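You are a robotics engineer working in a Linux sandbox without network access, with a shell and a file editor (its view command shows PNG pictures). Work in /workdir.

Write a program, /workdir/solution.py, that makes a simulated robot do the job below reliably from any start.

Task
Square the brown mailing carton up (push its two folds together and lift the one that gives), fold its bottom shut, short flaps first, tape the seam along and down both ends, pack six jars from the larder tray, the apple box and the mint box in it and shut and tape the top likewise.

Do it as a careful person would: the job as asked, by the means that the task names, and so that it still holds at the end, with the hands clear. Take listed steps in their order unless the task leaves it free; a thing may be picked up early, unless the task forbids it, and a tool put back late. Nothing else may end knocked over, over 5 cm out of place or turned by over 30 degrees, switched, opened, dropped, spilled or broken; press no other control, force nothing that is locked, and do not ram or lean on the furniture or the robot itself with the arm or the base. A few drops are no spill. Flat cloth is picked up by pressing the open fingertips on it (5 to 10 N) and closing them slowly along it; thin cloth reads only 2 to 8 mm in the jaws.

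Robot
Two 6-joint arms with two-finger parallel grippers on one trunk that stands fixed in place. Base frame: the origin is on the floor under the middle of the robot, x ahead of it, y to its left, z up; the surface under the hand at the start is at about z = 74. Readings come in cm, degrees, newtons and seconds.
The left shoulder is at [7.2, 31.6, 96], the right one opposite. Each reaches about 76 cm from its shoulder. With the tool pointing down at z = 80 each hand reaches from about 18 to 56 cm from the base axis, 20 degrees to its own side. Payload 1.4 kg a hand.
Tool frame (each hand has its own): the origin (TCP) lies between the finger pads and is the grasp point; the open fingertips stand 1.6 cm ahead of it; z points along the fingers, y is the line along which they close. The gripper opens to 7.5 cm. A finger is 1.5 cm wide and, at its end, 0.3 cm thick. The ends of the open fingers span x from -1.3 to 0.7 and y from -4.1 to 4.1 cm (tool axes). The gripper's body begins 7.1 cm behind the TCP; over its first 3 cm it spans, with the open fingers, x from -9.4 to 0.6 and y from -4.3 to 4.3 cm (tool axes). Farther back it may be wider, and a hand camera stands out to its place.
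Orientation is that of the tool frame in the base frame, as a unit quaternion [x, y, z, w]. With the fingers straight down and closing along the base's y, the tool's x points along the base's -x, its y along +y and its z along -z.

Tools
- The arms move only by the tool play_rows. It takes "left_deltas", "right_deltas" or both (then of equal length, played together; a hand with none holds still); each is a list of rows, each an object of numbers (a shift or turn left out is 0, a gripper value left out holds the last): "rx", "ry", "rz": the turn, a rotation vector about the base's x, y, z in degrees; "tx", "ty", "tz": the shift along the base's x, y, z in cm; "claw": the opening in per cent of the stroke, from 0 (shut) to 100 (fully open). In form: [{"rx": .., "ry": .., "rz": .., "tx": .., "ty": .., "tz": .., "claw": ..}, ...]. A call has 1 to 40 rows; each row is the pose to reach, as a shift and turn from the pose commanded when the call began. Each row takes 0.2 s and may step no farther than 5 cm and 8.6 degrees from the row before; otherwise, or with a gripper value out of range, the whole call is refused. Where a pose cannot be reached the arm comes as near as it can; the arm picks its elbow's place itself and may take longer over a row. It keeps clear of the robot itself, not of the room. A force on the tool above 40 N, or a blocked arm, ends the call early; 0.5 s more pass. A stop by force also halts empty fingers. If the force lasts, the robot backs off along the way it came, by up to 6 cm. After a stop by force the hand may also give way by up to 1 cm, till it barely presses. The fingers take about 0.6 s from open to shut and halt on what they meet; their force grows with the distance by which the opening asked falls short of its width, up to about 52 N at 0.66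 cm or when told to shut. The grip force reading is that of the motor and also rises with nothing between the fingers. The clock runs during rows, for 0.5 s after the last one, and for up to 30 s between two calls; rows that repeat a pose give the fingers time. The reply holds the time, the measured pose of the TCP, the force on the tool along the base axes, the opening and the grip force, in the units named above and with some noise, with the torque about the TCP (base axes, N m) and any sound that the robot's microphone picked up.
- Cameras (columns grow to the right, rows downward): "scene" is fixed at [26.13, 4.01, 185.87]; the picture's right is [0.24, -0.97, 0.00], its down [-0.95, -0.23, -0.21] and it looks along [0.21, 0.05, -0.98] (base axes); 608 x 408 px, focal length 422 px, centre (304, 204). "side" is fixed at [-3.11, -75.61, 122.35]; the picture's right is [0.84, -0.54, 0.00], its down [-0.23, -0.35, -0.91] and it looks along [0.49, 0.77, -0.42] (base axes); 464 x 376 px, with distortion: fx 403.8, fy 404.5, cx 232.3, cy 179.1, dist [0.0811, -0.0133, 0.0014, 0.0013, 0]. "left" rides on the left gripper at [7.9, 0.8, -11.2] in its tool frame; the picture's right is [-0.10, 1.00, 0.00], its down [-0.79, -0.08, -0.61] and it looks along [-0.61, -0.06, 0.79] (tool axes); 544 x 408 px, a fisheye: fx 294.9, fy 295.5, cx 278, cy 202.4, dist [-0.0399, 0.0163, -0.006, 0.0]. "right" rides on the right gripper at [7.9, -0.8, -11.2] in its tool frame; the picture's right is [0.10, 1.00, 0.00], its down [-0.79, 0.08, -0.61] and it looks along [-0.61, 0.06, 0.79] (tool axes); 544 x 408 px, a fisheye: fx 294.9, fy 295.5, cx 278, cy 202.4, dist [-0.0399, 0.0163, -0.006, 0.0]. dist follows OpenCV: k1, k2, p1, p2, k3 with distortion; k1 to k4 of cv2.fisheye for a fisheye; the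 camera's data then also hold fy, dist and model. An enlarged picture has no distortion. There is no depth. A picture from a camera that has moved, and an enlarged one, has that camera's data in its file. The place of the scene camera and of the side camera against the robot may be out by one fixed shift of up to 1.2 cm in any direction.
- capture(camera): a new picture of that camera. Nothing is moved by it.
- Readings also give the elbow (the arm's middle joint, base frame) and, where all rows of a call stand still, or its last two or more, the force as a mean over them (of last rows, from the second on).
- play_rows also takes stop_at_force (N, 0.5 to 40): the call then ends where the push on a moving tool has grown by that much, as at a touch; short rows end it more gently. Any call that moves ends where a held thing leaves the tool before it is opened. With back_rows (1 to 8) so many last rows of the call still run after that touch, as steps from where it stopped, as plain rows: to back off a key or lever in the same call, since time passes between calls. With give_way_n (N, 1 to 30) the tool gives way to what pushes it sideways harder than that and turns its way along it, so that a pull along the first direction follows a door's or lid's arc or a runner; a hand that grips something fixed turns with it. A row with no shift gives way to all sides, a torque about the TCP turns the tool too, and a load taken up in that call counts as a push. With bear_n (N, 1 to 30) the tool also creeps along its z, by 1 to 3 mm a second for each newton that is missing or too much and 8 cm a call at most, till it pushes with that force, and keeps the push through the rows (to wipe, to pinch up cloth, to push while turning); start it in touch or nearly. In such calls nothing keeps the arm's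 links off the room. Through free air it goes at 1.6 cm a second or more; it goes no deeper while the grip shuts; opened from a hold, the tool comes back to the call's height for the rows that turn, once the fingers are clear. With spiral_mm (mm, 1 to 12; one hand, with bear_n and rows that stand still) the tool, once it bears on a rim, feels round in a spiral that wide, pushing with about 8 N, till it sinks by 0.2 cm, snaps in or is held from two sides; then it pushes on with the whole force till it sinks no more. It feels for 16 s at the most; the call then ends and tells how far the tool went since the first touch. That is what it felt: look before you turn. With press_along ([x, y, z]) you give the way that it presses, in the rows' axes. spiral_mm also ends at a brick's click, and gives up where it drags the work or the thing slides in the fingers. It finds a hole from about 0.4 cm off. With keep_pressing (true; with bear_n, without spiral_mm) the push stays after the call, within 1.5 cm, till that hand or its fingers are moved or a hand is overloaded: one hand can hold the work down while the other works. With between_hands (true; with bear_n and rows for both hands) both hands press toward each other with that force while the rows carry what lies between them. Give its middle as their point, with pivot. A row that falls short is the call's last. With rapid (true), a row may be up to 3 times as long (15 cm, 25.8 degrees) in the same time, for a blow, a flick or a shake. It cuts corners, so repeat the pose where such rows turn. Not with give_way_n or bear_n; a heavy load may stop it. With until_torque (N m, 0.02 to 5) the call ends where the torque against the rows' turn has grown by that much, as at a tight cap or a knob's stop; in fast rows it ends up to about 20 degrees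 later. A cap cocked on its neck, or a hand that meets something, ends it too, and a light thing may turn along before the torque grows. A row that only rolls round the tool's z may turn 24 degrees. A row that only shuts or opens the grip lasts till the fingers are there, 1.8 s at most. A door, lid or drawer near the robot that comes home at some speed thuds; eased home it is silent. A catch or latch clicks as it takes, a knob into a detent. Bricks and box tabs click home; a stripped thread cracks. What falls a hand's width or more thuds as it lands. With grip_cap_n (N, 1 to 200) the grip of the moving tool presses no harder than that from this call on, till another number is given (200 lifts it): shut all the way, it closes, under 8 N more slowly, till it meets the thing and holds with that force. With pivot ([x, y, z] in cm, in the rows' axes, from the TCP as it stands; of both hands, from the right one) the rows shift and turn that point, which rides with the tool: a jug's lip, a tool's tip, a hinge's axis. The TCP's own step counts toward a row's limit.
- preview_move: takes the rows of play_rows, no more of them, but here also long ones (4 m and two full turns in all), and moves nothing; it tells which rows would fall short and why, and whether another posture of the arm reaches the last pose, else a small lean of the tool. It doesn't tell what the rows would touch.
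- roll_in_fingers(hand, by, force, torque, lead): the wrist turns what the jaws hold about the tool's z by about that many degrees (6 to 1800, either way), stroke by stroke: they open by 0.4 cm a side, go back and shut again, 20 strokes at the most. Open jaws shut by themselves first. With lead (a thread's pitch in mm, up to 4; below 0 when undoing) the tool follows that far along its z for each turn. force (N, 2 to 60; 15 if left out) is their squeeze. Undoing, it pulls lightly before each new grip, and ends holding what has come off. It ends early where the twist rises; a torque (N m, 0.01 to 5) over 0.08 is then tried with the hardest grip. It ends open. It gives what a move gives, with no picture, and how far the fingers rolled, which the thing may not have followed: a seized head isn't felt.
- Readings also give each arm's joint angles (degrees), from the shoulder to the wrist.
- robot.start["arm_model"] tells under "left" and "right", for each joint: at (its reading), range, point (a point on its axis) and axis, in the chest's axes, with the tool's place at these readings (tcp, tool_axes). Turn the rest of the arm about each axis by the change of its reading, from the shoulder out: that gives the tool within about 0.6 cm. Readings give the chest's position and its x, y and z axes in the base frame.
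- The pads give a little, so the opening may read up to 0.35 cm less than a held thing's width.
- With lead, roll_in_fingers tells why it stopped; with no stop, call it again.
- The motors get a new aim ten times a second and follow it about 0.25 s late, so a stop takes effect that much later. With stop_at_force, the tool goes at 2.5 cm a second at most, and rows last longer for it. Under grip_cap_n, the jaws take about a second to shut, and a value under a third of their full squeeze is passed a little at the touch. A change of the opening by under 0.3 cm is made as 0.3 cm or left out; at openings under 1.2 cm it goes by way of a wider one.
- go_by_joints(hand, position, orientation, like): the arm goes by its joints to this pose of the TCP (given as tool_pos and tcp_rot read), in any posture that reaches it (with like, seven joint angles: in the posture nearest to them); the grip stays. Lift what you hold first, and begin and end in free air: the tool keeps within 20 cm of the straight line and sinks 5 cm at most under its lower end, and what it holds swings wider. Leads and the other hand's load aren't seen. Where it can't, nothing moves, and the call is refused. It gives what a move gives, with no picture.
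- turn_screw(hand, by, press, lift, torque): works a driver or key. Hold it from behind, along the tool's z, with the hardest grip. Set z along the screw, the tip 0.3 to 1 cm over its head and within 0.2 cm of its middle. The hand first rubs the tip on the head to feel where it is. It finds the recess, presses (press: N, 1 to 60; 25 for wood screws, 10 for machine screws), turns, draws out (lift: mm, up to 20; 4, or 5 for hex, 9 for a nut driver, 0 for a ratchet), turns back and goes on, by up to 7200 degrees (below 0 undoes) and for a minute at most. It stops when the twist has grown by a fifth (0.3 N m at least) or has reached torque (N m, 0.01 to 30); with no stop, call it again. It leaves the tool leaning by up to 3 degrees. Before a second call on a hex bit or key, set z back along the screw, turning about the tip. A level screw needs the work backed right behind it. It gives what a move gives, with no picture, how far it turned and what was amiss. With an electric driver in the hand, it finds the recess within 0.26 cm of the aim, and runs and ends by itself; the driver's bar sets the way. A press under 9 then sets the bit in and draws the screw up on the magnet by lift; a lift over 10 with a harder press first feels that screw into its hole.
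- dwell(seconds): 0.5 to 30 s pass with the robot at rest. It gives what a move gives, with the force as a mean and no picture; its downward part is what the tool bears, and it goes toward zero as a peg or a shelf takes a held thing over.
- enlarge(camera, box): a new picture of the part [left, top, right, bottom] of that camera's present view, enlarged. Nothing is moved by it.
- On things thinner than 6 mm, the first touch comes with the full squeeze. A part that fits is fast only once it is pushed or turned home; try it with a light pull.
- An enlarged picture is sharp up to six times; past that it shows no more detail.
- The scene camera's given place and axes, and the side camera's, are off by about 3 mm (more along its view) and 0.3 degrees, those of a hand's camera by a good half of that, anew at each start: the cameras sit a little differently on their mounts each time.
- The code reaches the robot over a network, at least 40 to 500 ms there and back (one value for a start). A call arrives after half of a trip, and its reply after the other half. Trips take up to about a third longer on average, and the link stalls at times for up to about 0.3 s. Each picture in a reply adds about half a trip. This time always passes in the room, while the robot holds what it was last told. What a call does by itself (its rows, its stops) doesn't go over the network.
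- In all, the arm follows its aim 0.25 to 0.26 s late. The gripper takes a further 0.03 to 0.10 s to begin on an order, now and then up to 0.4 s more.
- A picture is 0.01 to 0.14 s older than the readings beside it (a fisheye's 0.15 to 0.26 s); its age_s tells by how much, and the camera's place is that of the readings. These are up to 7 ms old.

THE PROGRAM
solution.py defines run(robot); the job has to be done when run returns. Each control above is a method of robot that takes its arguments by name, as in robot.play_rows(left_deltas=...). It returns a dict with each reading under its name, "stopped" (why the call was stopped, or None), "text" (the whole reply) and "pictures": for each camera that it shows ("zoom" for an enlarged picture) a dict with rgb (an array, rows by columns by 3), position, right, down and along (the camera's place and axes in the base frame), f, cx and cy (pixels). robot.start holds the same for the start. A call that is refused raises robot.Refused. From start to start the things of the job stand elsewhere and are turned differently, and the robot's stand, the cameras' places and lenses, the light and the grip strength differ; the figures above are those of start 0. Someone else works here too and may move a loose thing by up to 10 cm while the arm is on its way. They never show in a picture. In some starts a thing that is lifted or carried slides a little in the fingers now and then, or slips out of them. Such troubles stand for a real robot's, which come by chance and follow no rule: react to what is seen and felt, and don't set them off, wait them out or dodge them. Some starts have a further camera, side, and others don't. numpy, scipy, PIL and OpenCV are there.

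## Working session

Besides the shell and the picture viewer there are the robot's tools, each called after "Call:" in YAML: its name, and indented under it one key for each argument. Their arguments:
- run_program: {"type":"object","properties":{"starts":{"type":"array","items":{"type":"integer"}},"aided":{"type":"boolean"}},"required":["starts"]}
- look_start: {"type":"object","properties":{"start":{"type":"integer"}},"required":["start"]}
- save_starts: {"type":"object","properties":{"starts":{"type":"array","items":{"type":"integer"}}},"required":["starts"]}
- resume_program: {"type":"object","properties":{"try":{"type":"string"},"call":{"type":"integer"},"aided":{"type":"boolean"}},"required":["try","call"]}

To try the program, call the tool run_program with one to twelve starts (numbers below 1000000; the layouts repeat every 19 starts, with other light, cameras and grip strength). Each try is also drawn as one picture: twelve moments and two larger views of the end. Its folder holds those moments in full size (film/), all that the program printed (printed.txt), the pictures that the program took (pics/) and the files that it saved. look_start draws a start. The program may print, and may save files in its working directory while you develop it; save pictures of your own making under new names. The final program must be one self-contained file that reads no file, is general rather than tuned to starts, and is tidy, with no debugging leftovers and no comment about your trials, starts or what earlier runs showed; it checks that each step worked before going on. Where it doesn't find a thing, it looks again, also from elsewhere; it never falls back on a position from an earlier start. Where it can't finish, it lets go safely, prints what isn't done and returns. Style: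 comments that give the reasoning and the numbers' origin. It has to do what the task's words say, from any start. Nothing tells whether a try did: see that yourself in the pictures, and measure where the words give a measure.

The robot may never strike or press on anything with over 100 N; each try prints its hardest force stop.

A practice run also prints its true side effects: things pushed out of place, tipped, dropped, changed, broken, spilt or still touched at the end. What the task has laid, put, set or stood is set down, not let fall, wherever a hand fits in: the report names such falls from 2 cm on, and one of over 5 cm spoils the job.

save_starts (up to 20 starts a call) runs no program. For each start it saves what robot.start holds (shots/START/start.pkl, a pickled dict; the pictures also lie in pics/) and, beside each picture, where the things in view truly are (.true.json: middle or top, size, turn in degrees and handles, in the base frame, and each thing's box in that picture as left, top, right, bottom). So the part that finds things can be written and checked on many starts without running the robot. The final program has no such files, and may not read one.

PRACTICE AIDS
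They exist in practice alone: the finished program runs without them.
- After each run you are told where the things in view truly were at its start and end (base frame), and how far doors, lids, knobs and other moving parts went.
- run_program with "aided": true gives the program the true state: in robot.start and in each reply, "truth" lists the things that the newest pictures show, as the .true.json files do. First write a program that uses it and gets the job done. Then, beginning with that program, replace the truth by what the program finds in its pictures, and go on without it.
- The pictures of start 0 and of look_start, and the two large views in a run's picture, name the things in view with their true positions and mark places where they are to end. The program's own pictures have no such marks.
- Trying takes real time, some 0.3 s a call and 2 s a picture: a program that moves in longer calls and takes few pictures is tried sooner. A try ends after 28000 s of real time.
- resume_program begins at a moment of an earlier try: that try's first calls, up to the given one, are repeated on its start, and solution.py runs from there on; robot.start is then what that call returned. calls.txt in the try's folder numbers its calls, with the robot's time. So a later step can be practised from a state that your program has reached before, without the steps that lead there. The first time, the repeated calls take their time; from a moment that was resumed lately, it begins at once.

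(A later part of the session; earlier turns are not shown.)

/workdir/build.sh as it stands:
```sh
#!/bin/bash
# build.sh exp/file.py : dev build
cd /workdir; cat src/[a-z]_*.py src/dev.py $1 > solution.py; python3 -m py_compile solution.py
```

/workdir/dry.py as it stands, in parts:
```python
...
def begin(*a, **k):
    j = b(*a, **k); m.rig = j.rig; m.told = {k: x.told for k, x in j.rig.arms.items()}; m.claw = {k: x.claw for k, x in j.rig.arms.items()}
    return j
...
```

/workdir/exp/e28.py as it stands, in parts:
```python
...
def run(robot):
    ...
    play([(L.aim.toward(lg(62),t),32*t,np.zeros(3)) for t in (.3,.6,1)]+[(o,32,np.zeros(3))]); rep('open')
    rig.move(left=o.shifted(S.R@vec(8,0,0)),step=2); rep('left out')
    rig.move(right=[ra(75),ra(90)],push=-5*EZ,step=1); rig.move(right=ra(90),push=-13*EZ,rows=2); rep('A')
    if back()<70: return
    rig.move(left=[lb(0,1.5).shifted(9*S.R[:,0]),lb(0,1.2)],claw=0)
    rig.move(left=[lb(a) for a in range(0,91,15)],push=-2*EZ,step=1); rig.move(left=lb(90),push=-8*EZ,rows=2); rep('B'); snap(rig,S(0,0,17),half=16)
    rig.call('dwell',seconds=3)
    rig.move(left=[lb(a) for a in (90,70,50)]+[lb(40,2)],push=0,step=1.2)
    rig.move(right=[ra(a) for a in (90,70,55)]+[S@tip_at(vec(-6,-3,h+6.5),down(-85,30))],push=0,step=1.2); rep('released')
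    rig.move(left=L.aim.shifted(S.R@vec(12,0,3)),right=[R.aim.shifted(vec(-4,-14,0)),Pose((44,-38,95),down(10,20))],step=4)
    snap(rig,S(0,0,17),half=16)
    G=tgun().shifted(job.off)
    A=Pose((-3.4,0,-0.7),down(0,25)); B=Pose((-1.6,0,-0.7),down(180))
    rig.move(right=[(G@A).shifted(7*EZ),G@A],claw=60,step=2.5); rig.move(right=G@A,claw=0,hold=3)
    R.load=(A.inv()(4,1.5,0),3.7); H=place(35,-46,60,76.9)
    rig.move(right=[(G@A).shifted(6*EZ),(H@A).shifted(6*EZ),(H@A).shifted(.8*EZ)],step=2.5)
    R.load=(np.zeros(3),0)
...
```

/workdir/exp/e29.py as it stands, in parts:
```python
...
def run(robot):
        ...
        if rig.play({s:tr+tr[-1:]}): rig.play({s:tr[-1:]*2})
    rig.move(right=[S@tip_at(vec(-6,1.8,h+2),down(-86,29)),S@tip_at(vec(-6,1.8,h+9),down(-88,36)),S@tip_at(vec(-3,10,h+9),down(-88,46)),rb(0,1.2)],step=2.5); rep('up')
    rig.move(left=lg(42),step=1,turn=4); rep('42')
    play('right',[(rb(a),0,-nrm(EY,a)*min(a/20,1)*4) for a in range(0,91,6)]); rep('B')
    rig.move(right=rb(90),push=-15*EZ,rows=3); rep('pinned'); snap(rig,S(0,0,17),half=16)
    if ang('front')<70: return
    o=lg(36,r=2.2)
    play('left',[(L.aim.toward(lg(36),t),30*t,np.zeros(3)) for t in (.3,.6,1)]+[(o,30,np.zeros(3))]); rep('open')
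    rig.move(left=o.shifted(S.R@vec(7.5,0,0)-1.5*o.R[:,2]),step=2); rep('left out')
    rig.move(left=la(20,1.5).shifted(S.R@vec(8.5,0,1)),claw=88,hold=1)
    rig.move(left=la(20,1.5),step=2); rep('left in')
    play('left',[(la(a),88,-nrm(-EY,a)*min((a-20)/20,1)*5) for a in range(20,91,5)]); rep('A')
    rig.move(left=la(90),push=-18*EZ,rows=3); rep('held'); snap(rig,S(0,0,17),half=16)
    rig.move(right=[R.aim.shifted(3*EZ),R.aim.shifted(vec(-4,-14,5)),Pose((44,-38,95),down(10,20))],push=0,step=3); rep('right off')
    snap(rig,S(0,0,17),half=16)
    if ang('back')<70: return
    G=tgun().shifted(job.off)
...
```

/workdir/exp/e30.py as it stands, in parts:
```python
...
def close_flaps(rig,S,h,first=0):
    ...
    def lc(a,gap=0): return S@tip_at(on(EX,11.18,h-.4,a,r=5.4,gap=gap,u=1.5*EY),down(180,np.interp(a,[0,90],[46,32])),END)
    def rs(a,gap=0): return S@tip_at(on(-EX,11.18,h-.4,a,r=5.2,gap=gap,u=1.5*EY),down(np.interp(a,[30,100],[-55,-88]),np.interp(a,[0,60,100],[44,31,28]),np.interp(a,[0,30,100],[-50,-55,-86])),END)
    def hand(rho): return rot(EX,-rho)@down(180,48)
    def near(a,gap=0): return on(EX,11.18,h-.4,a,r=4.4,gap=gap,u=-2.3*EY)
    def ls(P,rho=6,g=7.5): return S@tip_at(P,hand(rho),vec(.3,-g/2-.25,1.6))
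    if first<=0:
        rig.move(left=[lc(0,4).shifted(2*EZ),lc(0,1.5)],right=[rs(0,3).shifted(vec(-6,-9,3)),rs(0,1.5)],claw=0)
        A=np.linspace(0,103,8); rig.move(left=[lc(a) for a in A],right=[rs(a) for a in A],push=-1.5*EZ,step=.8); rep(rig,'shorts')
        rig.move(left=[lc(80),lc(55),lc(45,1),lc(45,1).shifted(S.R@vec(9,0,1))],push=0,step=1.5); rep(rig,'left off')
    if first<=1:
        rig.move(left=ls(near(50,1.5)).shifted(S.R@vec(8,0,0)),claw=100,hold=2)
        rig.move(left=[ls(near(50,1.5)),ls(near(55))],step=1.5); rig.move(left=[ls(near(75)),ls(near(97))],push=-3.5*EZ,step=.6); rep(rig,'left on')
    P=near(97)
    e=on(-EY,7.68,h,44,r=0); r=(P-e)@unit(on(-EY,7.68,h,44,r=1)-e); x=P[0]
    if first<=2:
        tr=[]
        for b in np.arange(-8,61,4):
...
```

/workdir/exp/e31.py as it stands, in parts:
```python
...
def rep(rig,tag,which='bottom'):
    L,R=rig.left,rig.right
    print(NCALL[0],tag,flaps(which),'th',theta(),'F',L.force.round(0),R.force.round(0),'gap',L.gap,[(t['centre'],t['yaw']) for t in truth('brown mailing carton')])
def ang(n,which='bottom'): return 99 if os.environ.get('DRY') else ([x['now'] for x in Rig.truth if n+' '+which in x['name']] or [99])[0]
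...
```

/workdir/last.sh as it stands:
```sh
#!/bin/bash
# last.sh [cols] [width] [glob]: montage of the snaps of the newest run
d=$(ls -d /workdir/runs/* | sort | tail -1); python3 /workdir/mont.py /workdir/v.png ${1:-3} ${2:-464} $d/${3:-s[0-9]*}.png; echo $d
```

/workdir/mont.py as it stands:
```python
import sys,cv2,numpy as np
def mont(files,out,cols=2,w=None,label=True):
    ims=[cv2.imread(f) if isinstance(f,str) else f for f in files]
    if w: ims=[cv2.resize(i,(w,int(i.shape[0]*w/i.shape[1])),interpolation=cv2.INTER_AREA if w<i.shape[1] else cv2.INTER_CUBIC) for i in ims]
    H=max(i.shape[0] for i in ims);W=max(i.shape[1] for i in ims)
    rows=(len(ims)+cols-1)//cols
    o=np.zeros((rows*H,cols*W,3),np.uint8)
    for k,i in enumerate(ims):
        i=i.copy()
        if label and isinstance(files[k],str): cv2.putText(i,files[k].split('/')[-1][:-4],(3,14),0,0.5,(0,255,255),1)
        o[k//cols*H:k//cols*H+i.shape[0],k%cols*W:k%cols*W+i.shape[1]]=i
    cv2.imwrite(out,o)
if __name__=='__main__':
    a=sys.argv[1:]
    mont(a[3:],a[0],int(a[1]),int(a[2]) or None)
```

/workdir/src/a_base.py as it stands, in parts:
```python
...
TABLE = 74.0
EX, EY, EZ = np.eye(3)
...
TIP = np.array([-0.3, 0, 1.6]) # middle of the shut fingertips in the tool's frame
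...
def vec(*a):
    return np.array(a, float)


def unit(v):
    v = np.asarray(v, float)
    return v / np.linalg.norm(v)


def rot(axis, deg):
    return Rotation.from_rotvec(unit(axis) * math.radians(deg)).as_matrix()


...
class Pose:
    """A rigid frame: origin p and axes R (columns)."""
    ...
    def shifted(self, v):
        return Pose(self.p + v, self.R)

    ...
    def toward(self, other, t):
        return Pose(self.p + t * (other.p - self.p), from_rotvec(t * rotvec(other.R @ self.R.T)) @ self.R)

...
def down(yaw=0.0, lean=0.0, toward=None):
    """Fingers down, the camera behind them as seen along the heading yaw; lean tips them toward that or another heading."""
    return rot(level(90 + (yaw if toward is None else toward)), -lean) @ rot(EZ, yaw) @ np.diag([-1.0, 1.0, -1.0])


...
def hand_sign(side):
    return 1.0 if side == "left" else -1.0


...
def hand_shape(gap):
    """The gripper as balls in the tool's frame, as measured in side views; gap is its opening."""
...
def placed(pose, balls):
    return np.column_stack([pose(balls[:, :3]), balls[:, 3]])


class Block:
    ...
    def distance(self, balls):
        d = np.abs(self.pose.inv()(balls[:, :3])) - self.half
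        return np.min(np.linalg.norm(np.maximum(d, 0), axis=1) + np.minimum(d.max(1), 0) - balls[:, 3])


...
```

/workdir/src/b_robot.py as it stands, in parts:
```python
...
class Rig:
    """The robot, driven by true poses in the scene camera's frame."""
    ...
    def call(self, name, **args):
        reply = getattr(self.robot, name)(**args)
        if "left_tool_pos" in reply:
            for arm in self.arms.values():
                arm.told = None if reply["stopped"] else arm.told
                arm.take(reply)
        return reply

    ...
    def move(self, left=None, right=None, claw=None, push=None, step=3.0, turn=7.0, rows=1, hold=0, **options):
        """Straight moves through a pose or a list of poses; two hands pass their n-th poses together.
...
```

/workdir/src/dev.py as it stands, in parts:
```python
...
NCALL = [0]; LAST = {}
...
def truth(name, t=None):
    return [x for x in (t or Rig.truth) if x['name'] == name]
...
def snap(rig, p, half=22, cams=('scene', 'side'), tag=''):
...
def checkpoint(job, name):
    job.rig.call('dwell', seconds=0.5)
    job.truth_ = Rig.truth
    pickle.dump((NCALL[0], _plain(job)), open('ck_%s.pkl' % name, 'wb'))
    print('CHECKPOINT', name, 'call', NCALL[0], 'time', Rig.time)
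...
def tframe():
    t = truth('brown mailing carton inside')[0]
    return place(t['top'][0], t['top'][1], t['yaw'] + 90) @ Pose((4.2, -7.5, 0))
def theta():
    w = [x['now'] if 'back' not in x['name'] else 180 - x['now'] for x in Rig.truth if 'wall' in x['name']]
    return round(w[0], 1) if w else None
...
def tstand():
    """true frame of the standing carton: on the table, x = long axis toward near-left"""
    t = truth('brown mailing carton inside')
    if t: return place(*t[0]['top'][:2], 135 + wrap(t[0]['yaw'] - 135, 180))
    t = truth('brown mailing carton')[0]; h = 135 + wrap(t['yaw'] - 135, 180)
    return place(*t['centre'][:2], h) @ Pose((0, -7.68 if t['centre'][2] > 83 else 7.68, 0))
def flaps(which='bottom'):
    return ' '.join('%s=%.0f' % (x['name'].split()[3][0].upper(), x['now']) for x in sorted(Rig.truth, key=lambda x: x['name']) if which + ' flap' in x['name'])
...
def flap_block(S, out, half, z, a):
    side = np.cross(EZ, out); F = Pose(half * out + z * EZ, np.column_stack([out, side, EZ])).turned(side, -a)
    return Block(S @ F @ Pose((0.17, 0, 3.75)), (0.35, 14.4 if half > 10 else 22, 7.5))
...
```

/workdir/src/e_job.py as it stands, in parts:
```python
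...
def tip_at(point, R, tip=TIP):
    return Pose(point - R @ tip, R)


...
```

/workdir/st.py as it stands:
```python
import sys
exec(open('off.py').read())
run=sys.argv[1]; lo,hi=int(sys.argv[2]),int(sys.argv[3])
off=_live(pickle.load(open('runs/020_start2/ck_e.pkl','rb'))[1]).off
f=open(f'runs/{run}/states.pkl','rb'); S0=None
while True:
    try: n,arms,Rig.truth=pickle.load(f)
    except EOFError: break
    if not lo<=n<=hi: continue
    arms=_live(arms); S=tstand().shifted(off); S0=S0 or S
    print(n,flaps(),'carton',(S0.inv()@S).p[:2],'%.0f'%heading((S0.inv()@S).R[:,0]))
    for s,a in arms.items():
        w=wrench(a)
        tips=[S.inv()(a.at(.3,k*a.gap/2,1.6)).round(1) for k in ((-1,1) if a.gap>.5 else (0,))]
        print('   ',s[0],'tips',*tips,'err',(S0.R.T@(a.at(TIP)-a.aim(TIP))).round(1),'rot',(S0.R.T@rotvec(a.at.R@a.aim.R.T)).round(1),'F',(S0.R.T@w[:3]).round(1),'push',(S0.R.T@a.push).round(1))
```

```bash
cd /workdir
cat > exp/flaps.py <<'E'
def on(out,half,z,a,r=6.0,gap=0.0,u=0):
    a=math.radians(a); n=out*math.cos(a)+EZ*math.sin(a); d=-out*math.sin(a)+EZ*math.cos(a)
    return half*out+z*EZ+r*d+(0.175+gap)*n+u
def rep(rig,tag,which='bottom'):
    L,R=rig.left,rig.right
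    print(NCALL[0],tag,flaps(which),'th',theta(),'F',L.force.round(0),R.force.round(0),'gap',L.gap,[(t['centre'],t['yaw']) for t in truth('brown mailing carton')])
def ang(n,which='bottom'): return 99 if os.environ.get('DRY') else ([x['now'] for x in Rig.truth if n+' '+which in x['name']] or [99])[0]
def close_flaps(rig,S,h,first=0):
    L,R=rig.left,rig.right; END=vec(.3,0,1.6)
    def play(**tr):
        if rig.play({s:t+t[-1:] for s,t in tr.items()}): rig.play({s:t[-1:]*2 for s,t in tr.items()})
    def hand(rho): return rot(EX,-rho)@down(180,45)
    def lg(b,r=1.1,x=6.9,gap=-.175): return S@tip_at(on(-EY,7.68,h,b,r=r,gap=gap,u=x*EX),hand(b),END)
    def nrm(out,a): return S.R@(out*math.cos(math.radians(a))+EZ*math.sin(math.radians(a)))
    def ra(a,gap=0): return S@tip_at(on(-EY,7.68,h,a,r=5.8,gap=gap,u=-5*EX),down(-12,14),R.contact)
    def lb(a,gap=0): return S@tip_at(on(EY,7.68,h,a,r=6.3,gap=gap,u=4*EX),rot(EX,-np.interp(a,[0,90],[32,12]))@down(180,32),END)
    if first<=3:
        rig.move(right=[S@tip_at(vec(-6,2.2,h+2),down(-86,28)),S@tip_at(vec(-6,2.2,h+9),down(-88,30))],push=0,step=2.5)
        rig.move(left=[lg(57),lg(68)],step=1,turn=4); rep(rig,'68')
        R.contact=vec(.3,-1.25,1.6)
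        rig.move(right=[S@tip_at(vec(-6,0,h+9),down(-12,20)),ra(62,1)],claw=2.5/.075,step=2)
        rig.move(right=ra(62,-.1),step=.5); rig.move(right=ra(62,-.1),push=-4.5*nrm(-EY,75),rows=2); rep(rig,'taken'); snap(rig,S(0,0,17),half=16)
        o=lg(62,gap=.1)
        play(left=[(L.aim.toward(o,t),2.0/.075,np.zeros(3)) for t in (.3,.6,1,1,1)]); rep(rig,'open')
        rig.move(left=o.shifted(-4*o.R[:,2]+S.R@vec(6,0,0)),step=2); rep(rig,'left out')
        rig.move(right=[ra(75),ra(90)],push=-5*EZ,step=.8); rig.move(right=ra(90),push=-18*EZ,rows=3); rep(rig,'A')
    if ang('back')<70: return False
    if first<=4:
        rig.move(left=[lb(0,1.5).shifted(11*S.R[:,0]),lb(0,1.2)],claw=0)
        A=np.arange(-4,91,5); F=[nrm(EY,a)*np.clip((a+4)/15,0,1)*4 for a in A]
        play(left=[(lb(a),0,-f) for a,f in zip(A,F)],right=[(R.aim,R.claw,-18*EZ+.6*f*(1,1,0)) for f in F]); rep(rig,'B')
        rig.move(left=lb(90),push=-8*EZ,rows=3); snap(rig,S(0,0,17),half=16)
    if ang('front')<70: return False
    rig.call('dwell',seconds=4)
    rig.move(left=[lb(a) for a in (90,70,50)]+[lb(35,1.5)],push=0,step=1.2)
    rig.move(left=L.aim.shifted(S.R@vec(12,0,3))); rep(rig,'left off')
    rig.move(right=[ra(a) for a in (90,70,50)]+[ra(45).shifted(4*EZ)],push=0,step=1.2); rep(rig,'released')
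    R.contact=TIP
    rig.move(right=[R.aim.shifted(vec(-2,-16,0)),Pose((44,-38,95),down(10,20))],step=4)
    return True
E
cat >> exp/e30_.py <<'E'
    S=tstand().shifted(job.off)
    def hold(up=0,g=7): return S@tip_at(vec(6,0,17.38+up),down(180,35),vec(.3,0,1.6))
    rig.move(left=[hold(8).shifted(3*S.R[:,0]),hold(5)],claw=100)
    rig.play(dict(left=[(hold(5.2*math.cos(math.radians(a))),2*(7.68-5.2*math.sin(math.radians(a)))/.075 if a>50 else 100,-EZ*np.interp(a,[45,90],[0,10])) for a in range(35,91,4)]))
    rig.move(left=hold(0),push=-20*EZ,rows=4); rep(rig,'held')
    snap(rig,S(0,0,17),half=22)
    checkpoint(job,'h')
E
cat exp/flaps.py exp/e30_.py > exp/e32.py; ./build.sh exp/e32.py && python3 dry.py
```

```text
  [105] LIMIT right room -28.4 at row 10/14 [ 48.47  -8.2  101.6 ] [ 26.  55.  14. 108.  69. -93.]
  [106] LIMIT right room -11.7 at row 0/3 [48.53 -5.48 96.26] [ 31.  56.  24.  96.  75. -88.]
  [107] LIMIT right room -6.1 at row 0/2 [48.28 -5.71 95.61] [ 31.  51.  34.  91.  75. -87.]
  [112] LIMIT right room -3.0 at row 0/4 [48.1  -5.87 95.05] [ 31.  50.  40.  88.  75. -87.]
  [115] LIMIT arms apart -1.0 at row 18/20
  [116] LIMIT arms apart -1.3 at row 2/3
  [120] LIMIT arms apart -1.3 at row 0/8
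  [122] LIMIT right room -41.0 at row 8/9 [ 49.1   -4.97 101.05] [ 31.  57.  14. 105.  75. -87.]
  [123] LIMIT right room -25.7 at row 0/21 [ 48.7   -8.17 101.05] [ 28.  56.  14. 107.  75. -91.]
dry time 74
```

```bash
cd /workdir && python3 - <<'E'
s=open('exp/flaps.py').read()
s=s.replace("u=-5*EX),down(-12,14),R.contact)","u=-4*EX),down(-90,np.interp(a,[62,90],[24,17])),END)")
s=s.replace("        R.contact=vec(.3,-1.25,1.6)\n","")
s=s.replace("rig.move(right=[S@tip_at(vec(-6,0,h+9),down(-12,20)),ra(62,1)],claw=2.5/.075,step=2)","rig.move(right=[S@tip_at(vec(-4,-2.5,h+6),down(-90,28)),ra(62,1)],step=2)")
s=s.replace("S@tip_at(vec(-6,2.2,h+9),down(-88,30))","S@tip_at(vec(-6,2.2,h+7),down(-88,32))")
s=s.replace("[ra(45).shifted(4*EZ)]","[S@tip_at(vec(-4,-3,h+7),down(-90,36))]")
open('exp/flaps.py','w').write(s)
E
cat exp/flaps.py exp/e30_.py > exp/e32.py; ./build.sh exp/e32.py && python3 dry.py
cat > k.py <<'E'
exec(open('off.py').read())
exec(open('exp/flaps.py').read())
h=17.2;S=Pose()
for a,lean in ((62,24),(90,17),(90,24),(50,24)):
    hb=placed(tip_at(on(-EY,7.68,h,a,r=5.8,u=-4*EX),down(-90,lean),vec(.3,0,1.6)),hand_shape(0))
    print(a,lean,[round(flap_block(S,EY,7.68,h,b).distance(hb),1) for b in range(0,91,15)])
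E
python3 k.py | sed 's/np.float64//g'
```

```text
dry time 69
62 24 [(2.5), (3.7), (4.2), (3.3), (2.9), (2.8), (3.5)]
90 17 [(1.2), (2.6), (3.4), (2.3), (1.6), (1.4), (1.6)]
90 24 [(1.0), (2.8), (2.5), (1.6), (1.0), (1.1), (1.5)]
50 24 [(3.1), (4.1), (5.3), (4.4), (3.9), (3.9), (4.7)]
```

Call:
resume_program:
  try: "031_start2"
  call: 102
  aided: true

```text
start 2: the program ran to its end; ended at 218 s after 13 calls; force stops 0; side effects: pc carton back is still touched; pc carton left bottom is still touched; pc carton back bottom is still touched; picture: runs/037_start2/film.png
truly, at the start (base frame, cm): brown mailing carton middle [42.4, 0.3, 74.2], turned -110.0 degrees; jar middle [57.4, 30.7, 77.7], turned -90.0 degrees; brown mailing carton inside top [38.4, 1.7, 81.8], turned -110.0 degrees; jar middle [57.4, 22.3, 77.7], turned -81.0 degrees; jar middle [49.5, 30.7, 77.7], turned -81.0 degrees; jar middle [49.5, 22.3, 77.7], turned -99.0 degrees; jar middle [41.6, 30.7, 77.7], turned -99.0 degrees; jar middle [41.6, 22.3, 77.7], turned -90.0 degrees; apple box middle [43.8, -51.8, 77.6], turned -102.0 degrees; mint box middle [56.1, -49.3, 77.6], turned -58.0 degrees; brown mailing carton back bottom flap middle [29.1, -10.8, 75.1], turned to 0.0 degrees (shut 90.0, open 0.0); brown mailing carton back wall middle [37.1, -13.8, 75.1], turned to 178.0 degrees (shut 90.0, open 0.0); brown mailing carton right bottom flap middle [28.2, -14.2, 74.4], turned to -0.0 degrees (shut 90.0, open 0.0); brown mailing carton right wall middle [35.9, -17.1, 74.4], turned to 2.0 degrees (shut 90.0, open 0.0); brown mailing carton back top flap middle [45.2, -16.8, 75.1], turned to 0.0 degrees (shut 90.0, open 0.0); brown mailing carton right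 top flap middle [43.6, -19.9, 74.4], turned to -0.0 degrees (shut 90.0, open 0.0)
truly, at the end (base frame, cm): brown mailing carton middle [28.4, -3.2, 86.4], turned -54.0 degrees; jar middle [57.4, 30.7, 77.7], turned -90.0 degrees; brown mailing carton inside top [34.2, 1.1, 91.2], turned -54.0 degrees; jar middle [57.4, 22.3, 77.7], turned -81.0 degrees; jar middle [49.5, 30.7, 77.7], turned -81.0 degrees; jar middle [49.5, 22.3, 77.7], turned -99.0 degrees; jar middle [41.6, 30.7, 77.7], turned -99.0 degrees; jar middle [41.6, 22.3, 77.7], turned -90.0 degrees; apple box middle [43.8, -51.8, 77.6], turned -102.0 degrees; mint box middle [56.1, -49.3, 77.6], turned -58.0 degrees; brown mailing carton right wall middle [41.1, -7.6, 87.0], turned to 90.7 degrees (shut 90.0, open 0.0); brown mailing carton left bottom flap middle [29.8, 7.1, 91.5], turned to 89.5 degrees (shut 90.0, open 0.0); brown mailing carton right bottom flap middle [38.5, -4.8, 91.7], turned to 85.5 degrees (shut 90.0, open 0.0); brown mailing carton back bottom flap middle [37.9, 4.1, 95.0], turned to 43.9 degrees (shut 90.0, open 0.0); brown mailing carton left wall middle [27.8, 10.4, 87.0], turned to 90.7 degrees (shut 90.0, open 0.0); brown mailing carton back wall middle [40.6, 6.0, 87.7], turned to 89.3 degrees (shut 90.0, open 0.0)
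truly, parts that move: brown mailing carton back bottom flap turns from 90 (shut) to 0 (open) degrees: 0 at the start, 0 to 65.1 on the way, 43.9 at the end; brown mailing carton back wall turns from 90 (shut) to 0 (open) degrees: 178 at the start, 89.3 to 178 on the way, 89.3 at the end; brown mailing carton right bottom flap turns from 90 (shut) to 0 (open) degrees: -0 at the start, -0 to 103.9 on the way, 85.5 at the end; brown mailing carton right wall turns from 90 (shut) to 0 (open) degrees: 2 at the start, 2 to 90.7 on the way, 90.7 at the end; brown mailing carton back top flap turns from 90 (shut) to 0 (open) degrees: 0 at the start, 0 to 0 on the way, 0 at the end; brown mailing carton right top flap turns from 90 (shut) to 0 (open) degrees: -0 at the start, -0 to -0 on the way, -0 at the end; brown mailing carton left bottom flap turns from 90 (shut) to 0 (open) degrees: 87 at the start, 87 to 90.4 on the way, 89.5 at the end; brown mailing carton left wall turns from 90 (shut) to 0 (open) degrees: 88.4 at the start, 88.4 to 90.7 on the way, 90.7 at the end
104 68 B=62 F=1 L=90 R=89 th 88.6 F [ 0. -2.  2.] [-1.  0. -1.] gap 0.34 [([37.3, -8.6, 86.4], -48.0)]
107 taken B=65 F=1 L=90 R=89 th 88.6 F [-0.  0.  1.] [-2. -1.  3.] gap 0.31 [([37.0, -8.8, 86.4], -48.0)]
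[109] T : C [37.0, -8.8, 86.4] yaw -48 tilt 89; backB=65; backW=91; frontB=1; leftB=90; leftW=89; rightB=89
110 open B=49 L=90 R=86 th 90.4 F [-2. -2. -0.] [2. 1. 4.] gap 2.01 [([34.6, -8.4, 86.4], -58.0)]
111 left out B=42 L=90 R=85 th 90.6 F [ 1. -2. -2.] [-0.  0. -0.] gap 2.04 [([28.5, -3.3, 86.4], -53.0)]
113 A B=44 L=90 R=86 th 90.7 F [ 1. -0. -1.] [3. 2. 3.] gap 2.01 [([28.4, -3.2, 86.4], -54.0)]
[115] T : C [28.4, -3.2, 86.4] yaw -54 tilt 85; backB=44; backW=89; leftB=90; leftW=91; rightB=86; rightW=91
```

```bash
cd /workdir && python3 st.py 037_start2 104 111 | grep -v "^108\|^109"; ./last.sh 2 560
```

```text
104 B=62 F=1 L=90 R=89 carton [0. 0.] -0
    l tips [ 6.6 -7.  17.9] err [-0.2  0.2  0.3] rot [ 1.3  2.  -0.1] F [7.7 0.9 7.1] push [0. 0. 0.]
    r tips [-6.1  2.  23.9] err [ 0.  -0.1  0.1] rot [0.2 0.1 0.1] F [ -4.9 -19.6  11.1] push [0. 0. 0.]
105 B=62 F=1 L=90 R=89 carton [0. 0.] -0
    l tips [ 6.6 -7.1 17.9] err [-0.2  0.1  0.3] rot [ 1.1  1.8 -0.2] F [ 8.6 -1.2  6.4] push [0. 0. 0.]
    r tips [-4.2 -3.7 20.9] err [-0.1 -0.  -0. ] rot [-0.5 -0.1  0.1] F [  5.4  34.2 -16.5] push [0. 0. 0.]
106 B=63 F=1 L=90 R=89 carton [0.07 0.07] -0
    l tips [ 6.5 -7.2 17.9] err [-0.2  0.1  0.3] rot [ 1.2  1.7 -0.1] F [ 7.4 -0.8  7.6] push [0. 0. 0.]
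    r tips [-4.3 -3.9 20.3] err [-0.1 -0.6  0.3] rot [-1.5  0.1  0.1] F [ -2.9 -10.9   5.6] push [0. 0. 0.]
107 B=65 F=1 L=90 R=89 carton [0.06 0.22] -0
    l tips [ 6.5 -7.2 17.5] err [-0.2  0.2 -0.1] rot [ 1.2  0.7 -0.6] F [ 3.3 -0.2  2. ] push [0. 0. 0.]
    r tips [-4.3 -3.4 19.8] err [-0.1 -0.  -0.2] rot [ 0.1 -0.1 -0.1] F [-1.9 -3.7  3.7] push [ 0.   1.2 -4.3]
    l tips [ 6.5 -7.2 17.5] err [-0.2  0.2 -0.1] rot [ 1.2  0.7 -0.6] F [ 3.3 -0.2  2. ] push [0. 0. 0.]
    r tips [-4.3 -3.4 19.8] err [-0.1 -0.  -0.2] rot [ 0.1 -0.1 -0.1] F [-1.9 -3.7  3.7] push [ 0.   1.2 -4.3]
    l tips [ 6.5 -7.2 17.5] err [-0.2  0.2 -0.1] rot [ 1.2  0.7 -0.6] F [ 3.3 -0.2  2. ] push [0. 0. 0.]
    r tips [-4.3 -3.4 19.8] err [-0.1 -0.  -0.2] rot [ 0.1 -0.1 -0.1] F [-1.9 -3.7  3.7] push [ 0.   1.2 -4.3]
110 B=49 L=90 R=86 carton [0.68 1.81] -10
    l tips [ 7.2 -7.3 17. ] [ 7.4 -8.2 18.7] err [-0.2  0.3 -0.1] rot [ 0.3  0.7 -1.2] F [ 7.5  0.4 -6.7] push [0. 0. 0.]
    r tips [-3.8 -5.7 19.8] err [ 0.   0.  -0.2] rot [ 0.4 -0.1 -0.1] F [ -2.9 -15.8   9.4] push [ 0.   1.2 -4.3]
111 B=42 L=90 R=85 carton [9.25 3.25] -5
    l tips [ 7.  -7.1 18.3] [ 7.  -8.1 20.1] err [-0.1  0.  -0.1] rot [ 0.  -0.1 -0.3] F [-0.3 -3.3 -1.9] push [0. 0. 0.]
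    r tips [-12.6  -6.3  19.5] err [ 0.3  1.2 -0.5] rot [ 3.2 -0.7 -0.1] F [ -4.2 -21.1  12.1] push [ 0.   1.2 -4.3]
/workdir/runs/037_start2
```

View /workdir/v.png

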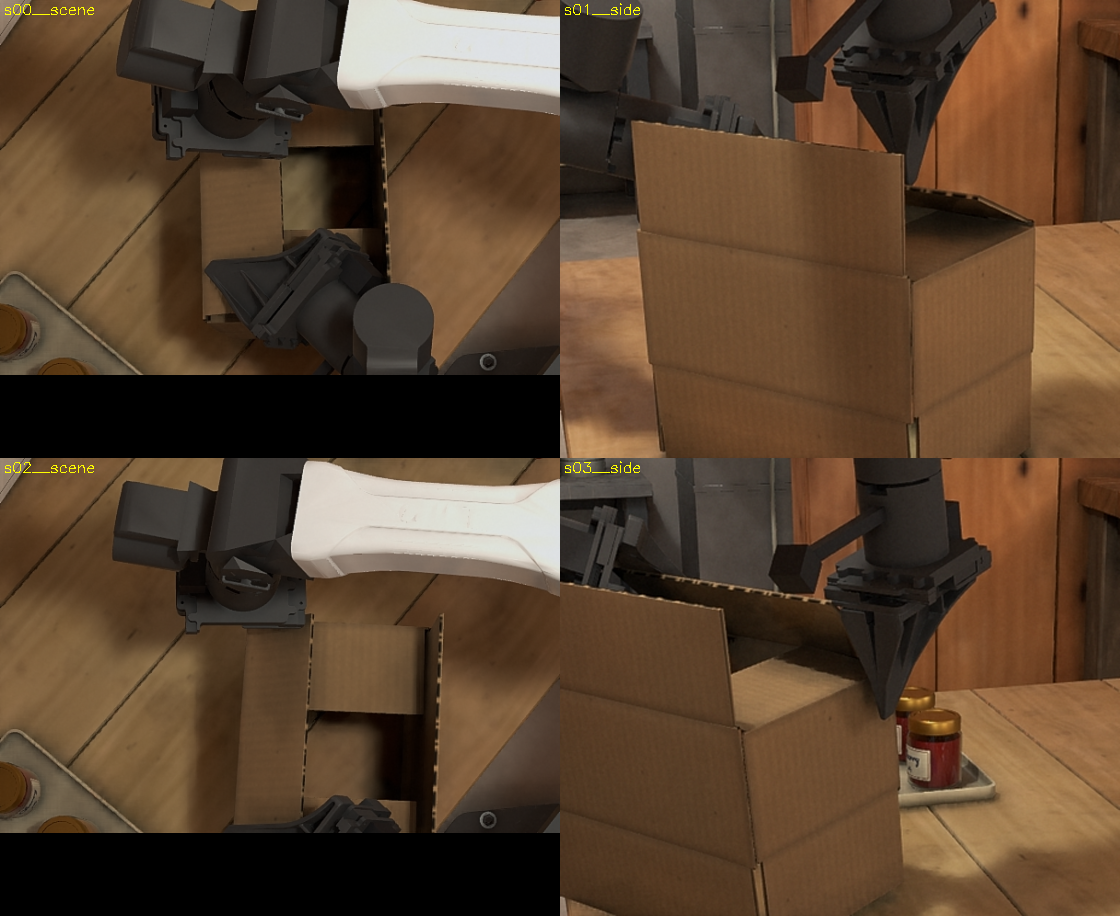

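```bash
cd /workdir
cat > exp/e33.py <<'E'
def run(robot):
    job=begin(robot,'006_start2','a'); rig=job.rig; L,R=rig.left,rig.right
    F=job.flat
    def drag(side,p,Rm,c,claw,N,tag,span=4):
        arm=rig.arms[side]; arm.contact=c
        t=unit(np.cross(EZ,p-vec(6,30*hand_sign(side),p[2])))
        at=lambda s,z=0: tip_at(p+s*t+z*EZ,Rm,c)
        rig.move(**{side:[at(0,5),at(0,1)]},claw=claw,push=0)
        out=[]
        rig.move(**{side:at(0,0)},step=.5); rig.move(**{side:at(0,0)},push=-N*EZ,rows=2)
        for s in (span,-span,0):
            a0=arm.at(c); rig.move(**{side:at(s)},step=.8)
            out.append('Ft %.1f Fz %.1f lag %.1f'%(arm.force@t,arm.force[2],(arm.aim(c)-arm.at(c))@t))
        print(tag,N,' | '.join(out[:2]),[x['centre'] for x in truth('brown mailing carton')])
        rig.move(**{side:at(0,5)},push=0)
    E0=vec(0,0,1.6); E1=vec(.3,0,1.6)
    p=vec(36,-44,TABLE)
    drag('right',p+3*EZ,down(-20),E0,0,0,'air')
    drag('right',p,down(-20),E0,0,14,'table flat')
    drag('right',p,down(-20,25),E1,0,14,'table +x corner')
    drag('right',p,down(-20,-20),vec(-.5,0,1.6),0,14,'table -x corner')
    rig.move(right=Pose((30,-25,90),down(0)))
    # the carton on the table
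    drag('right',F(0,0,1.0),down(20),E0,0,14,'carton free',span=3)
    F=tframe().shifted(job.off)
    L.contact=E0; pin=F@tip_at(vec(0,9,1.0),down(-10),E0)
    rig.move(left=[pin.shifted(12*EZ),pin.shifted(EZ)],claw=100); rig.move(left=pin,step=.5); rig.move(left=pin,push=-32*EZ,rows=4)
    q=F(0,-11,1.0)
    drag('right',q,down(20),E0,0,8,'card flat',span=3)
    drag('right',q,down(20,25),E1,0,8,'card +x corner',span=3)
    drag('right',q,down(20)@rot(EX,25),vec(0,.3,1.6),0,8,'card outer edge',span=3)
    drag('right',q,down(20)@rot(EX,-25),vec(0,-.3,1.6),0,8,'card outer edge',span=3)
E
./build.sh exp/e33.py && python3 dry.py
```

```text
dry time 59Traceback (most recent call last):
  File "/workdir/dry.py", line 42, in <module>
    with contextlib.redirect_stdout(buf): G['run'](m)
                                          ~~~~~~~~^^^
  File "/workdir/solution.py", line 863, in run
    F=tframe().shifted(job.off)
                       ^^^^^^^
AttributeError: 'Job' object has no attribute 'off'
```

```bash
cd /workdir && sed -i 's/    F=job.flat$/    F=job.flat; job.off=job.flat.p-tframe().p/' exp/e33.py && ./build.sh exp/e33.py && python3 dry.py
```

```text
  [71] LIMIT arms apart -3.4 at row 4/8
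  [72] LIMIT arms apart -3.6 at row 0/2
  [73] LIMIT arms apart -3.3 at row 0/4
  [74] LIMIT arms apart -0.8 at row 0/6
  [91] LIMIT arms apart -0.0 at row 3/4
dry time 107
```

```bash
cd /workdir && sed -i 's/pin=F@tip_at(vec(0,9,1.0)/pin=F@tip_at(vec(0,11,1.0)/; s/^    F=tframe().shifted(job.off)$/    rig.move(right=Pose((30,-25,90),down(0))); F=tframe().shifted(job.off)/' exp/e33.py && ./build.sh exp/e33.py && python3 dry.py
```

```text
dry time 110
```

Call:
resume_program:
  try: "006_start2"
  call: 34
  aided: true

```text
start 2: the program ran to its end; ended at 186 s after 68 calls; force stops 1, the hardest at 40 N; side effects: pc carton left is still touched; picture: runs/038_start2/film.png
truly, at the start (base frame, cm): brown mailing carton middle [42.4, 0.3, 74.2], turned -110.0 degrees; jar middle [57.4, 30.7, 77.7], turned -90.0 degrees; brown mailing carton inside top [38.4, 1.7, 81.8], turned -110.0 degrees; jar middle [57.4, 22.3, 77.7], turned -81.0 degrees; jar middle [49.5, 30.7, 77.7], turned -81.0 degrees; jar middle [49.5, 22.3, 77.7], turned -99.0 degrees; jar middle [41.6, 30.7, 77.7], turned -99.0 degrees; jar middle [41.6, 22.3, 77.7], turned -90.0 degrees; apple box middle [43.8, -51.8, 77.6], turned -102.0 degrees; mint box middle [56.1, -49.3, 77.6], turned -58.0 degrees; brown mailing carton back bottom flap middle [29.1, -10.8, 75.1], turned to 0.0 degrees (shut 90.0, open 0.0); brown mailing carton back wall middle [37.1, -13.8, 75.1], turned to 178.0 degrees (shut 90.0, open 0.0); brown mailing carton right bottom flap middle [28.2, -14.2, 74.4], turned to -0.0 degrees (shut 90.0, open 0.0); brown mailing carton right wall middle [35.9, -17.1, 74.4], turned to 2.0 degrees (shut 90.0, open 0.0); brown mailing carton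 back top flap middle [45.2, -16.8, 75.1], turned to 0.0 degrees (shut 90.0, open 0.0); brown mailing carton right top flap middle [43.6, -19.9, 74.4], turned to -0.0 degrees (shut 90.0, open 0.0)
truly, at the end (base frame, cm): brown mailing carton middle [42.4, 0.1, 74.2], turned -110.0 degrees; jar middle [57.4, 30.7, 77.7], turned -90.0 degrees; brown mailing carton inside top [38.5, 1.5, 81.8], turned -110.0 degrees; jar middle [57.4, 22.3, 77.7], turned -81.0 degrees; jar middle [49.5, 30.7, 77.7], turned -81.0 degrees; jar middle [49.5, 22.3, 77.7], turned -99.0 degrees; jar middle [41.6, 30.7, 77.7], turned -99.0 degrees; jar middle [41.6, 22.3, 77.7], turned -90.0 degrees; apple box middle [44.3, -55.6, 77.6], turned -87.0 degrees; mint box middle [56.1, -49.3, 77.6], turned -58.0 degrees; brown mailing carton left wall middle [43.6, 3.4, 74.8], turned to 2.0 degrees (shut 90.0, open 0.0); brown mailing carton right wall middle [36.0, -17.3, 74.4], turned to 2.0 degrees (shut 90.0, open 0.0); brown mailing carton back wall middle [37.2, -14.0, 75.1], turned to 178.0 degrees (shut 90.0, open 0.0); brown mailing carton left top flap middle [51.4, 0.5, 74.8], turned to 0.0 degrees (shut 90.0, open 0.0); brown mailing carton left bottom flap middle [35.9, 6.2, 74.8], turned to 0.0 degrees (shut 90.0, open 0.0); brown mailing carton front top flap middle [50.5, -2.9, 74.2], turned to 0.0 degrees (shut 90.0, open 0.0)
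truly, parts that move: brown mailing carton back bottom flap turns from 90 (shut) to 0 (open) degrees: 0 at the start, 0 to 0 on the way, 0 at the end; brown mailing carton back wall turns from 90 (shut) to 0 (open) degrees: 178 at the start, 178 to 178 on the way, 178 at the end; brown mailing carton right bottom flap turns from 90 (shut) to 0 (open) degrees: -0 at the start, -0 to -0 on the way, -0 at the end; brown mailing carton right wall turns from 90 (shut) to 0 (open) degrees: 2 at the start, 2 to 2 on the way, 2 at the end; brown mailing carton back top flap turns from 90 (shut) to 0 (open) degrees: 0 at the start, 0 to 0 on the way, 0 at the end; brown mailing carton right top flap turns from 90 (shut) to 0 (open) degrees: -0 at the start, -0 to -0 on the way, -0 at the end; brown mailing carton front top flap turns from 90 (shut) to 0 (open) degrees: 0 at the start, 0 to 0 on the way, 0 at the end; brown mailing carton left wall turns from 90 (shut) to 0 (open) degrees: 2 at the start, 2 to 2 on the way, 2 at the end
air 0 Ft -0.6 Fz -0.6 lag 0.0 | Ft 0.6 Fz -0.3 lag 0.0 [[42.4, 0.3, 74.2]]
table flat 14 Ft -8.2 Fz 13.2 lag 3.1 | Ft 10.8 Fz 15.7 lag -4.3 [[42.4, 0.3, 74.2]]
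table +x corner 14 Ft -11.0 Fz 20.0 lag 4.0 | Ft 8.4 Fz 13.9 lag -3.6 [[42.4, 0.3, 74.2]]
  [56] play_rows STOPPED: stopped in row 9 (right hand): the force on the tool passed its limit at 40 N (the reading
table -x corner 14 Ft -10.2 Fz 15.0 lag 3.3 | Ft 11.7 Fz 15.4 lag -4.2 [[42.4, 0.3, 74.2]]
carton free 14 Ft -7.0 Fz 21.8 lag 2.7 | Ft 6.3 Fz 17.1 lag -2.8 [[42.4, 0.2, 74.2]]
card flat 8 Ft -6.9 Fz 15.2 lag 2.8 | Ft 6.5 Fz 13.3 lag -2.5 [[42.4, 0.2, 74.2]]
card +x corner 8 Ft -5.7 Fz 23.7 lag 2.8 | Ft 6.3 Fz 24.3 lag -2.8 [[42.4, 0.1, 74.2]]
card outer edge 8 Ft -4.6 Fz 8.4 lag 1.4 | Ft 16.3 Fz 31.9 lag -4.1 [[42.4, 0.1, 74.2]]
card outer edge 8 Ft -13.6 Fz 29.4 lag 2.8 | Ft 3.1 Fz 6.1 lag -1.1 [[42.4, 0.1, 74.2]]
```

```bash
cd /workdir
cat > exp/e34.py <<'E'
def run(robot):
    job=begin(robot,'006_start2','a'); rig=job.rig; L,R=rig.left,rig.right
    F=job.flat; job.off=job.flat.p-tframe().p
    def drag(side,p,Rm,c,claw,N,tag,span=4):
        arm=rig.arms[side]; arm.contact=c
        t=unit(np.cross(EZ,p-vec(6,30*hand_sign(side),p[2])))
        at=lambda s,z=0: tip_at(p+s*t+z*EZ,Rm,c)
        rig.move(**{side:[at(0,5),at(0,1)]},claw=claw,push=0)
        out=[]
        rig.move(**{side:at(0,0)},step=.5); rig.move(**{side:at(0,0)},push=-N*EZ,rows=2)
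        for s in (span,-span):
            rig.move(**{side:at(s)},step=.8)
            out.append('Ft %.1f Fz %.1f lag %.1f'%(arm.force@t,arm.force[2],(arm.aim(c)-arm.at(c))@t))
        print(tag,N,' | '.join(out[:2]),[x['centre'] for x in truth('brown mailing carton')])
        rig.move(**{side:at(-span,5)},push=0)
    E0=vec(0,0,1.6); E1=vec(.3,0,1.6)
    L.contact=E0; pin=F@tip_at(vec(0,11,1.0),down(-10),E0)
    rig.move(left=[pin.shifted(12*EZ),pin.shifted(EZ)],claw=100); rig.move(left=pin,step=.5); rig.move(left=pin,push=-30*EZ,rows=4)
    rig.move(right=Pose((30,-25,90),down(0)))
    for q,n in ((F(-8.5,-9,1.35),'flap'),(F(0,-10,1.35),'wall')):
        drag('right',q,down(20),E0,0,6,n+' flat')
        drag('right',q,down(20,25),E1,0,6,n+' +x corner')
    q=F(-8.5,-9,1.35)
    drag('right',q,down(110)@rot(EX,-25),vec(0,.3,1.6),0,6,'flap outer edge')
E
./build.sh exp/e34.py && python3 dry.py
```

```text
dry time 58
```

Call:
resume_program:
  try: "006_start2"
  call: 34
  aided: true

```text
start 2: the program ran to its end; ended at 124 s after 34 calls; force stops 0; side effects: pc carton left is still touched; picture: runs/039_start2/film.png
truly, at the start (base frame, cm): brown mailing carton middle [42.4, 0.3, 74.2], turned -110.0 degrees; jar middle [57.4, 30.7, 77.7], turned -90.0 degrees; brown mailing carton inside top [38.4, 1.7, 81.8], turned -110.0 degrees; jar middle [57.4, 22.3, 77.7], turned -81.0 degrees; jar middle [49.5, 30.7, 77.7], turned -81.0 degrees; jar middle [49.5, 22.3, 77.7], turned -99.0 degrees; jar middle [41.6, 30.7, 77.7], turned -99.0 degrees; jar middle [41.6, 22.3, 77.7], turned -90.0 degrees; apple box middle [43.8, -51.8, 77.6], turned -102.0 degrees; mint box middle [56.1, -49.3, 77.6], turned -58.0 degrees; brown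 mailing carton back bottom flap middle [29.1, -10.8, 75.1], turned to 0.0 degrees (shut 90.0, open 0.0); brown mailing carton back wall middle [37.1, -13.8, 75.1], turned to 178.0 degrees (shut 90.0, open 0.0); brown mailing carton right bottom flap middle [28.2, -14.2, 74.4], turned to -0.0 degrees (shut 90.0, open 0.0); brown mailing carton right wall middle [35.9, -17.1, 74.4], turned to 2.0 degrees (shut 90.0, open 0.0); brown mailing carton back top flap middle [45.2, -16.8, 75.1], turned to 0.0 degrees (shut 90.0, open 0.0); brown mailing carton right top flap middle [43.6, -19.9, 74.4], turned to -0.0 degrees (shut 90.0, open 0.0)
truly, at the end (base frame, cm): brown mailing carton middle [42.3, 0.1, 74.2], turned -110.0 degrees; jar middle [57.4, 30.7, 77.7], turned -90.0 degrees; brown mailing carton inside top [38.4, 1.6, 81.8], turned -110.0 degrees; jar middle [57.4, 22.3, 77.7], turned -81.0 degrees; jar middle [49.5, 30.7, 77.7], turned -81.0 degrees; jar middle [49.5, 22.3, 77.7], turned -99.0 degrees; jar middle [41.6, 30.7, 77.7], turned -99.0 degrees; jar middle [41.6, 22.3, 77.7], turned -90.0 degrees; apple box middle [43.8, -51.8, 77.6], turned -102.0 degrees; mint box middle [56.1, -49.3, 77.6], turned -58.0 degrees; brown mailing carton left wall middle [43.6, 3.4, 74.8], turned to 2.0 degrees (shut 90.0, open 0.0); brown mailing carton left top flap middle [51.3, 0.6, 74.8], turned to 0.0 degrees (shut 90.0, open 0.0); brown mailing carton left bottom flap middle [35.8, 6.3, 74.8], turned to 0.0 degrees (shut 90.0, open 0.0); brown mailing carton front top flap middle [50.4, -2.9, 74.2], turned to 0.0 degrees (shut 90.0, open 0.0); brown mailing carton front bottom flap middle [34.3, 3.1, 74.2], turned to 0.0 degrees (shut 90.0, open 0.0); brown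 mailing carton back bottom flap middle [29.0, -10.9, 75.1], turned to 0.5 degrees (shut 90.0, open 0.0)
truly, parts that move: brown mailing carton back bottom flap turns from 90 (shut) to 0 (open) degrees: 0 at the start, 0 to 0.6 on the way, 0.5 at the end; brown mailing carton back wall turns from 90 (shut) to 0 (open) degrees: 178 at the start, 178 to 178 on the way, 178 at the end; brown mailing carton right bottom flap turns from 90 (shut) to 0 (open) degrees: -0 at the start, -0.1 to -0 on the way, -0.1 at the end; brown mailing carton right wall turns from 90 (shut) to 0 (open) degrees: 2 at the start, 2 to 2 on the way, 2 at the end; brown mailing carton back top flap turns from 90 (shut) to 0 (open) degrees: 0 at the start, 0 to 0 on the way, 0 at the end; brown mailing carton right top flap turns from 90 (shut) to 0 (open) degrees: -0 at the start, -0 to -0 on the way, -0 at the end; brown mailing carton left wall turns from 90 (shut) to 0 (open) degrees: 2 at the start, 2 to 2 on the way, 2 at the end; brown mailing carton left bottom flap turns from 90 (shut) to 0 (open) degrees: 0 at the start, 0 to 0 on the way, 0 at the end
flap flat 6 Ft -4.8 Fz 8.0 lag 1.9 | Ft 3.2 Fz 5.2 lag -1.3 [[42.4, 0.2, 74.2]]
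  [45] | right hand out of reach, approached as far as the arm can: row 5 (row 5: the arm would meet the robot's body; short by 0.5 cm and 0.0 degrees)
  [46] | right hand out of reach, approached as far as the arm can: row 1 (row 1: the arm would meet the robot's body; short by 0.5 cm and 0.0 degrees)
flap +x corner 6 Ft -0.5 Fz 1.1 lag 0.0 | Ft 1.0 Fz 1.2 lag -0.1 [[42.4, 0.2, 74.2]]
wall flat 6 Ft -0.8 Fz 0.4 lag 0.2 | Ft 0.1 Fz -0.7 lag 0.1 [[42.4, 0.2, 74.2]]
wall +x corner 6 Ft 0.9 Fz -0.4 lag 0.2 | Ft 1.0 Fz 0.3 lag -0.1 [[42.4, 0.2, 74.2]]
flap outer edge 6 Ft -0.5 Fz -0.1 lag -0.2 | Ft -0.2 Fz 0.5 lag -0.1 [[42.3, 0.1, 74.2]]
```

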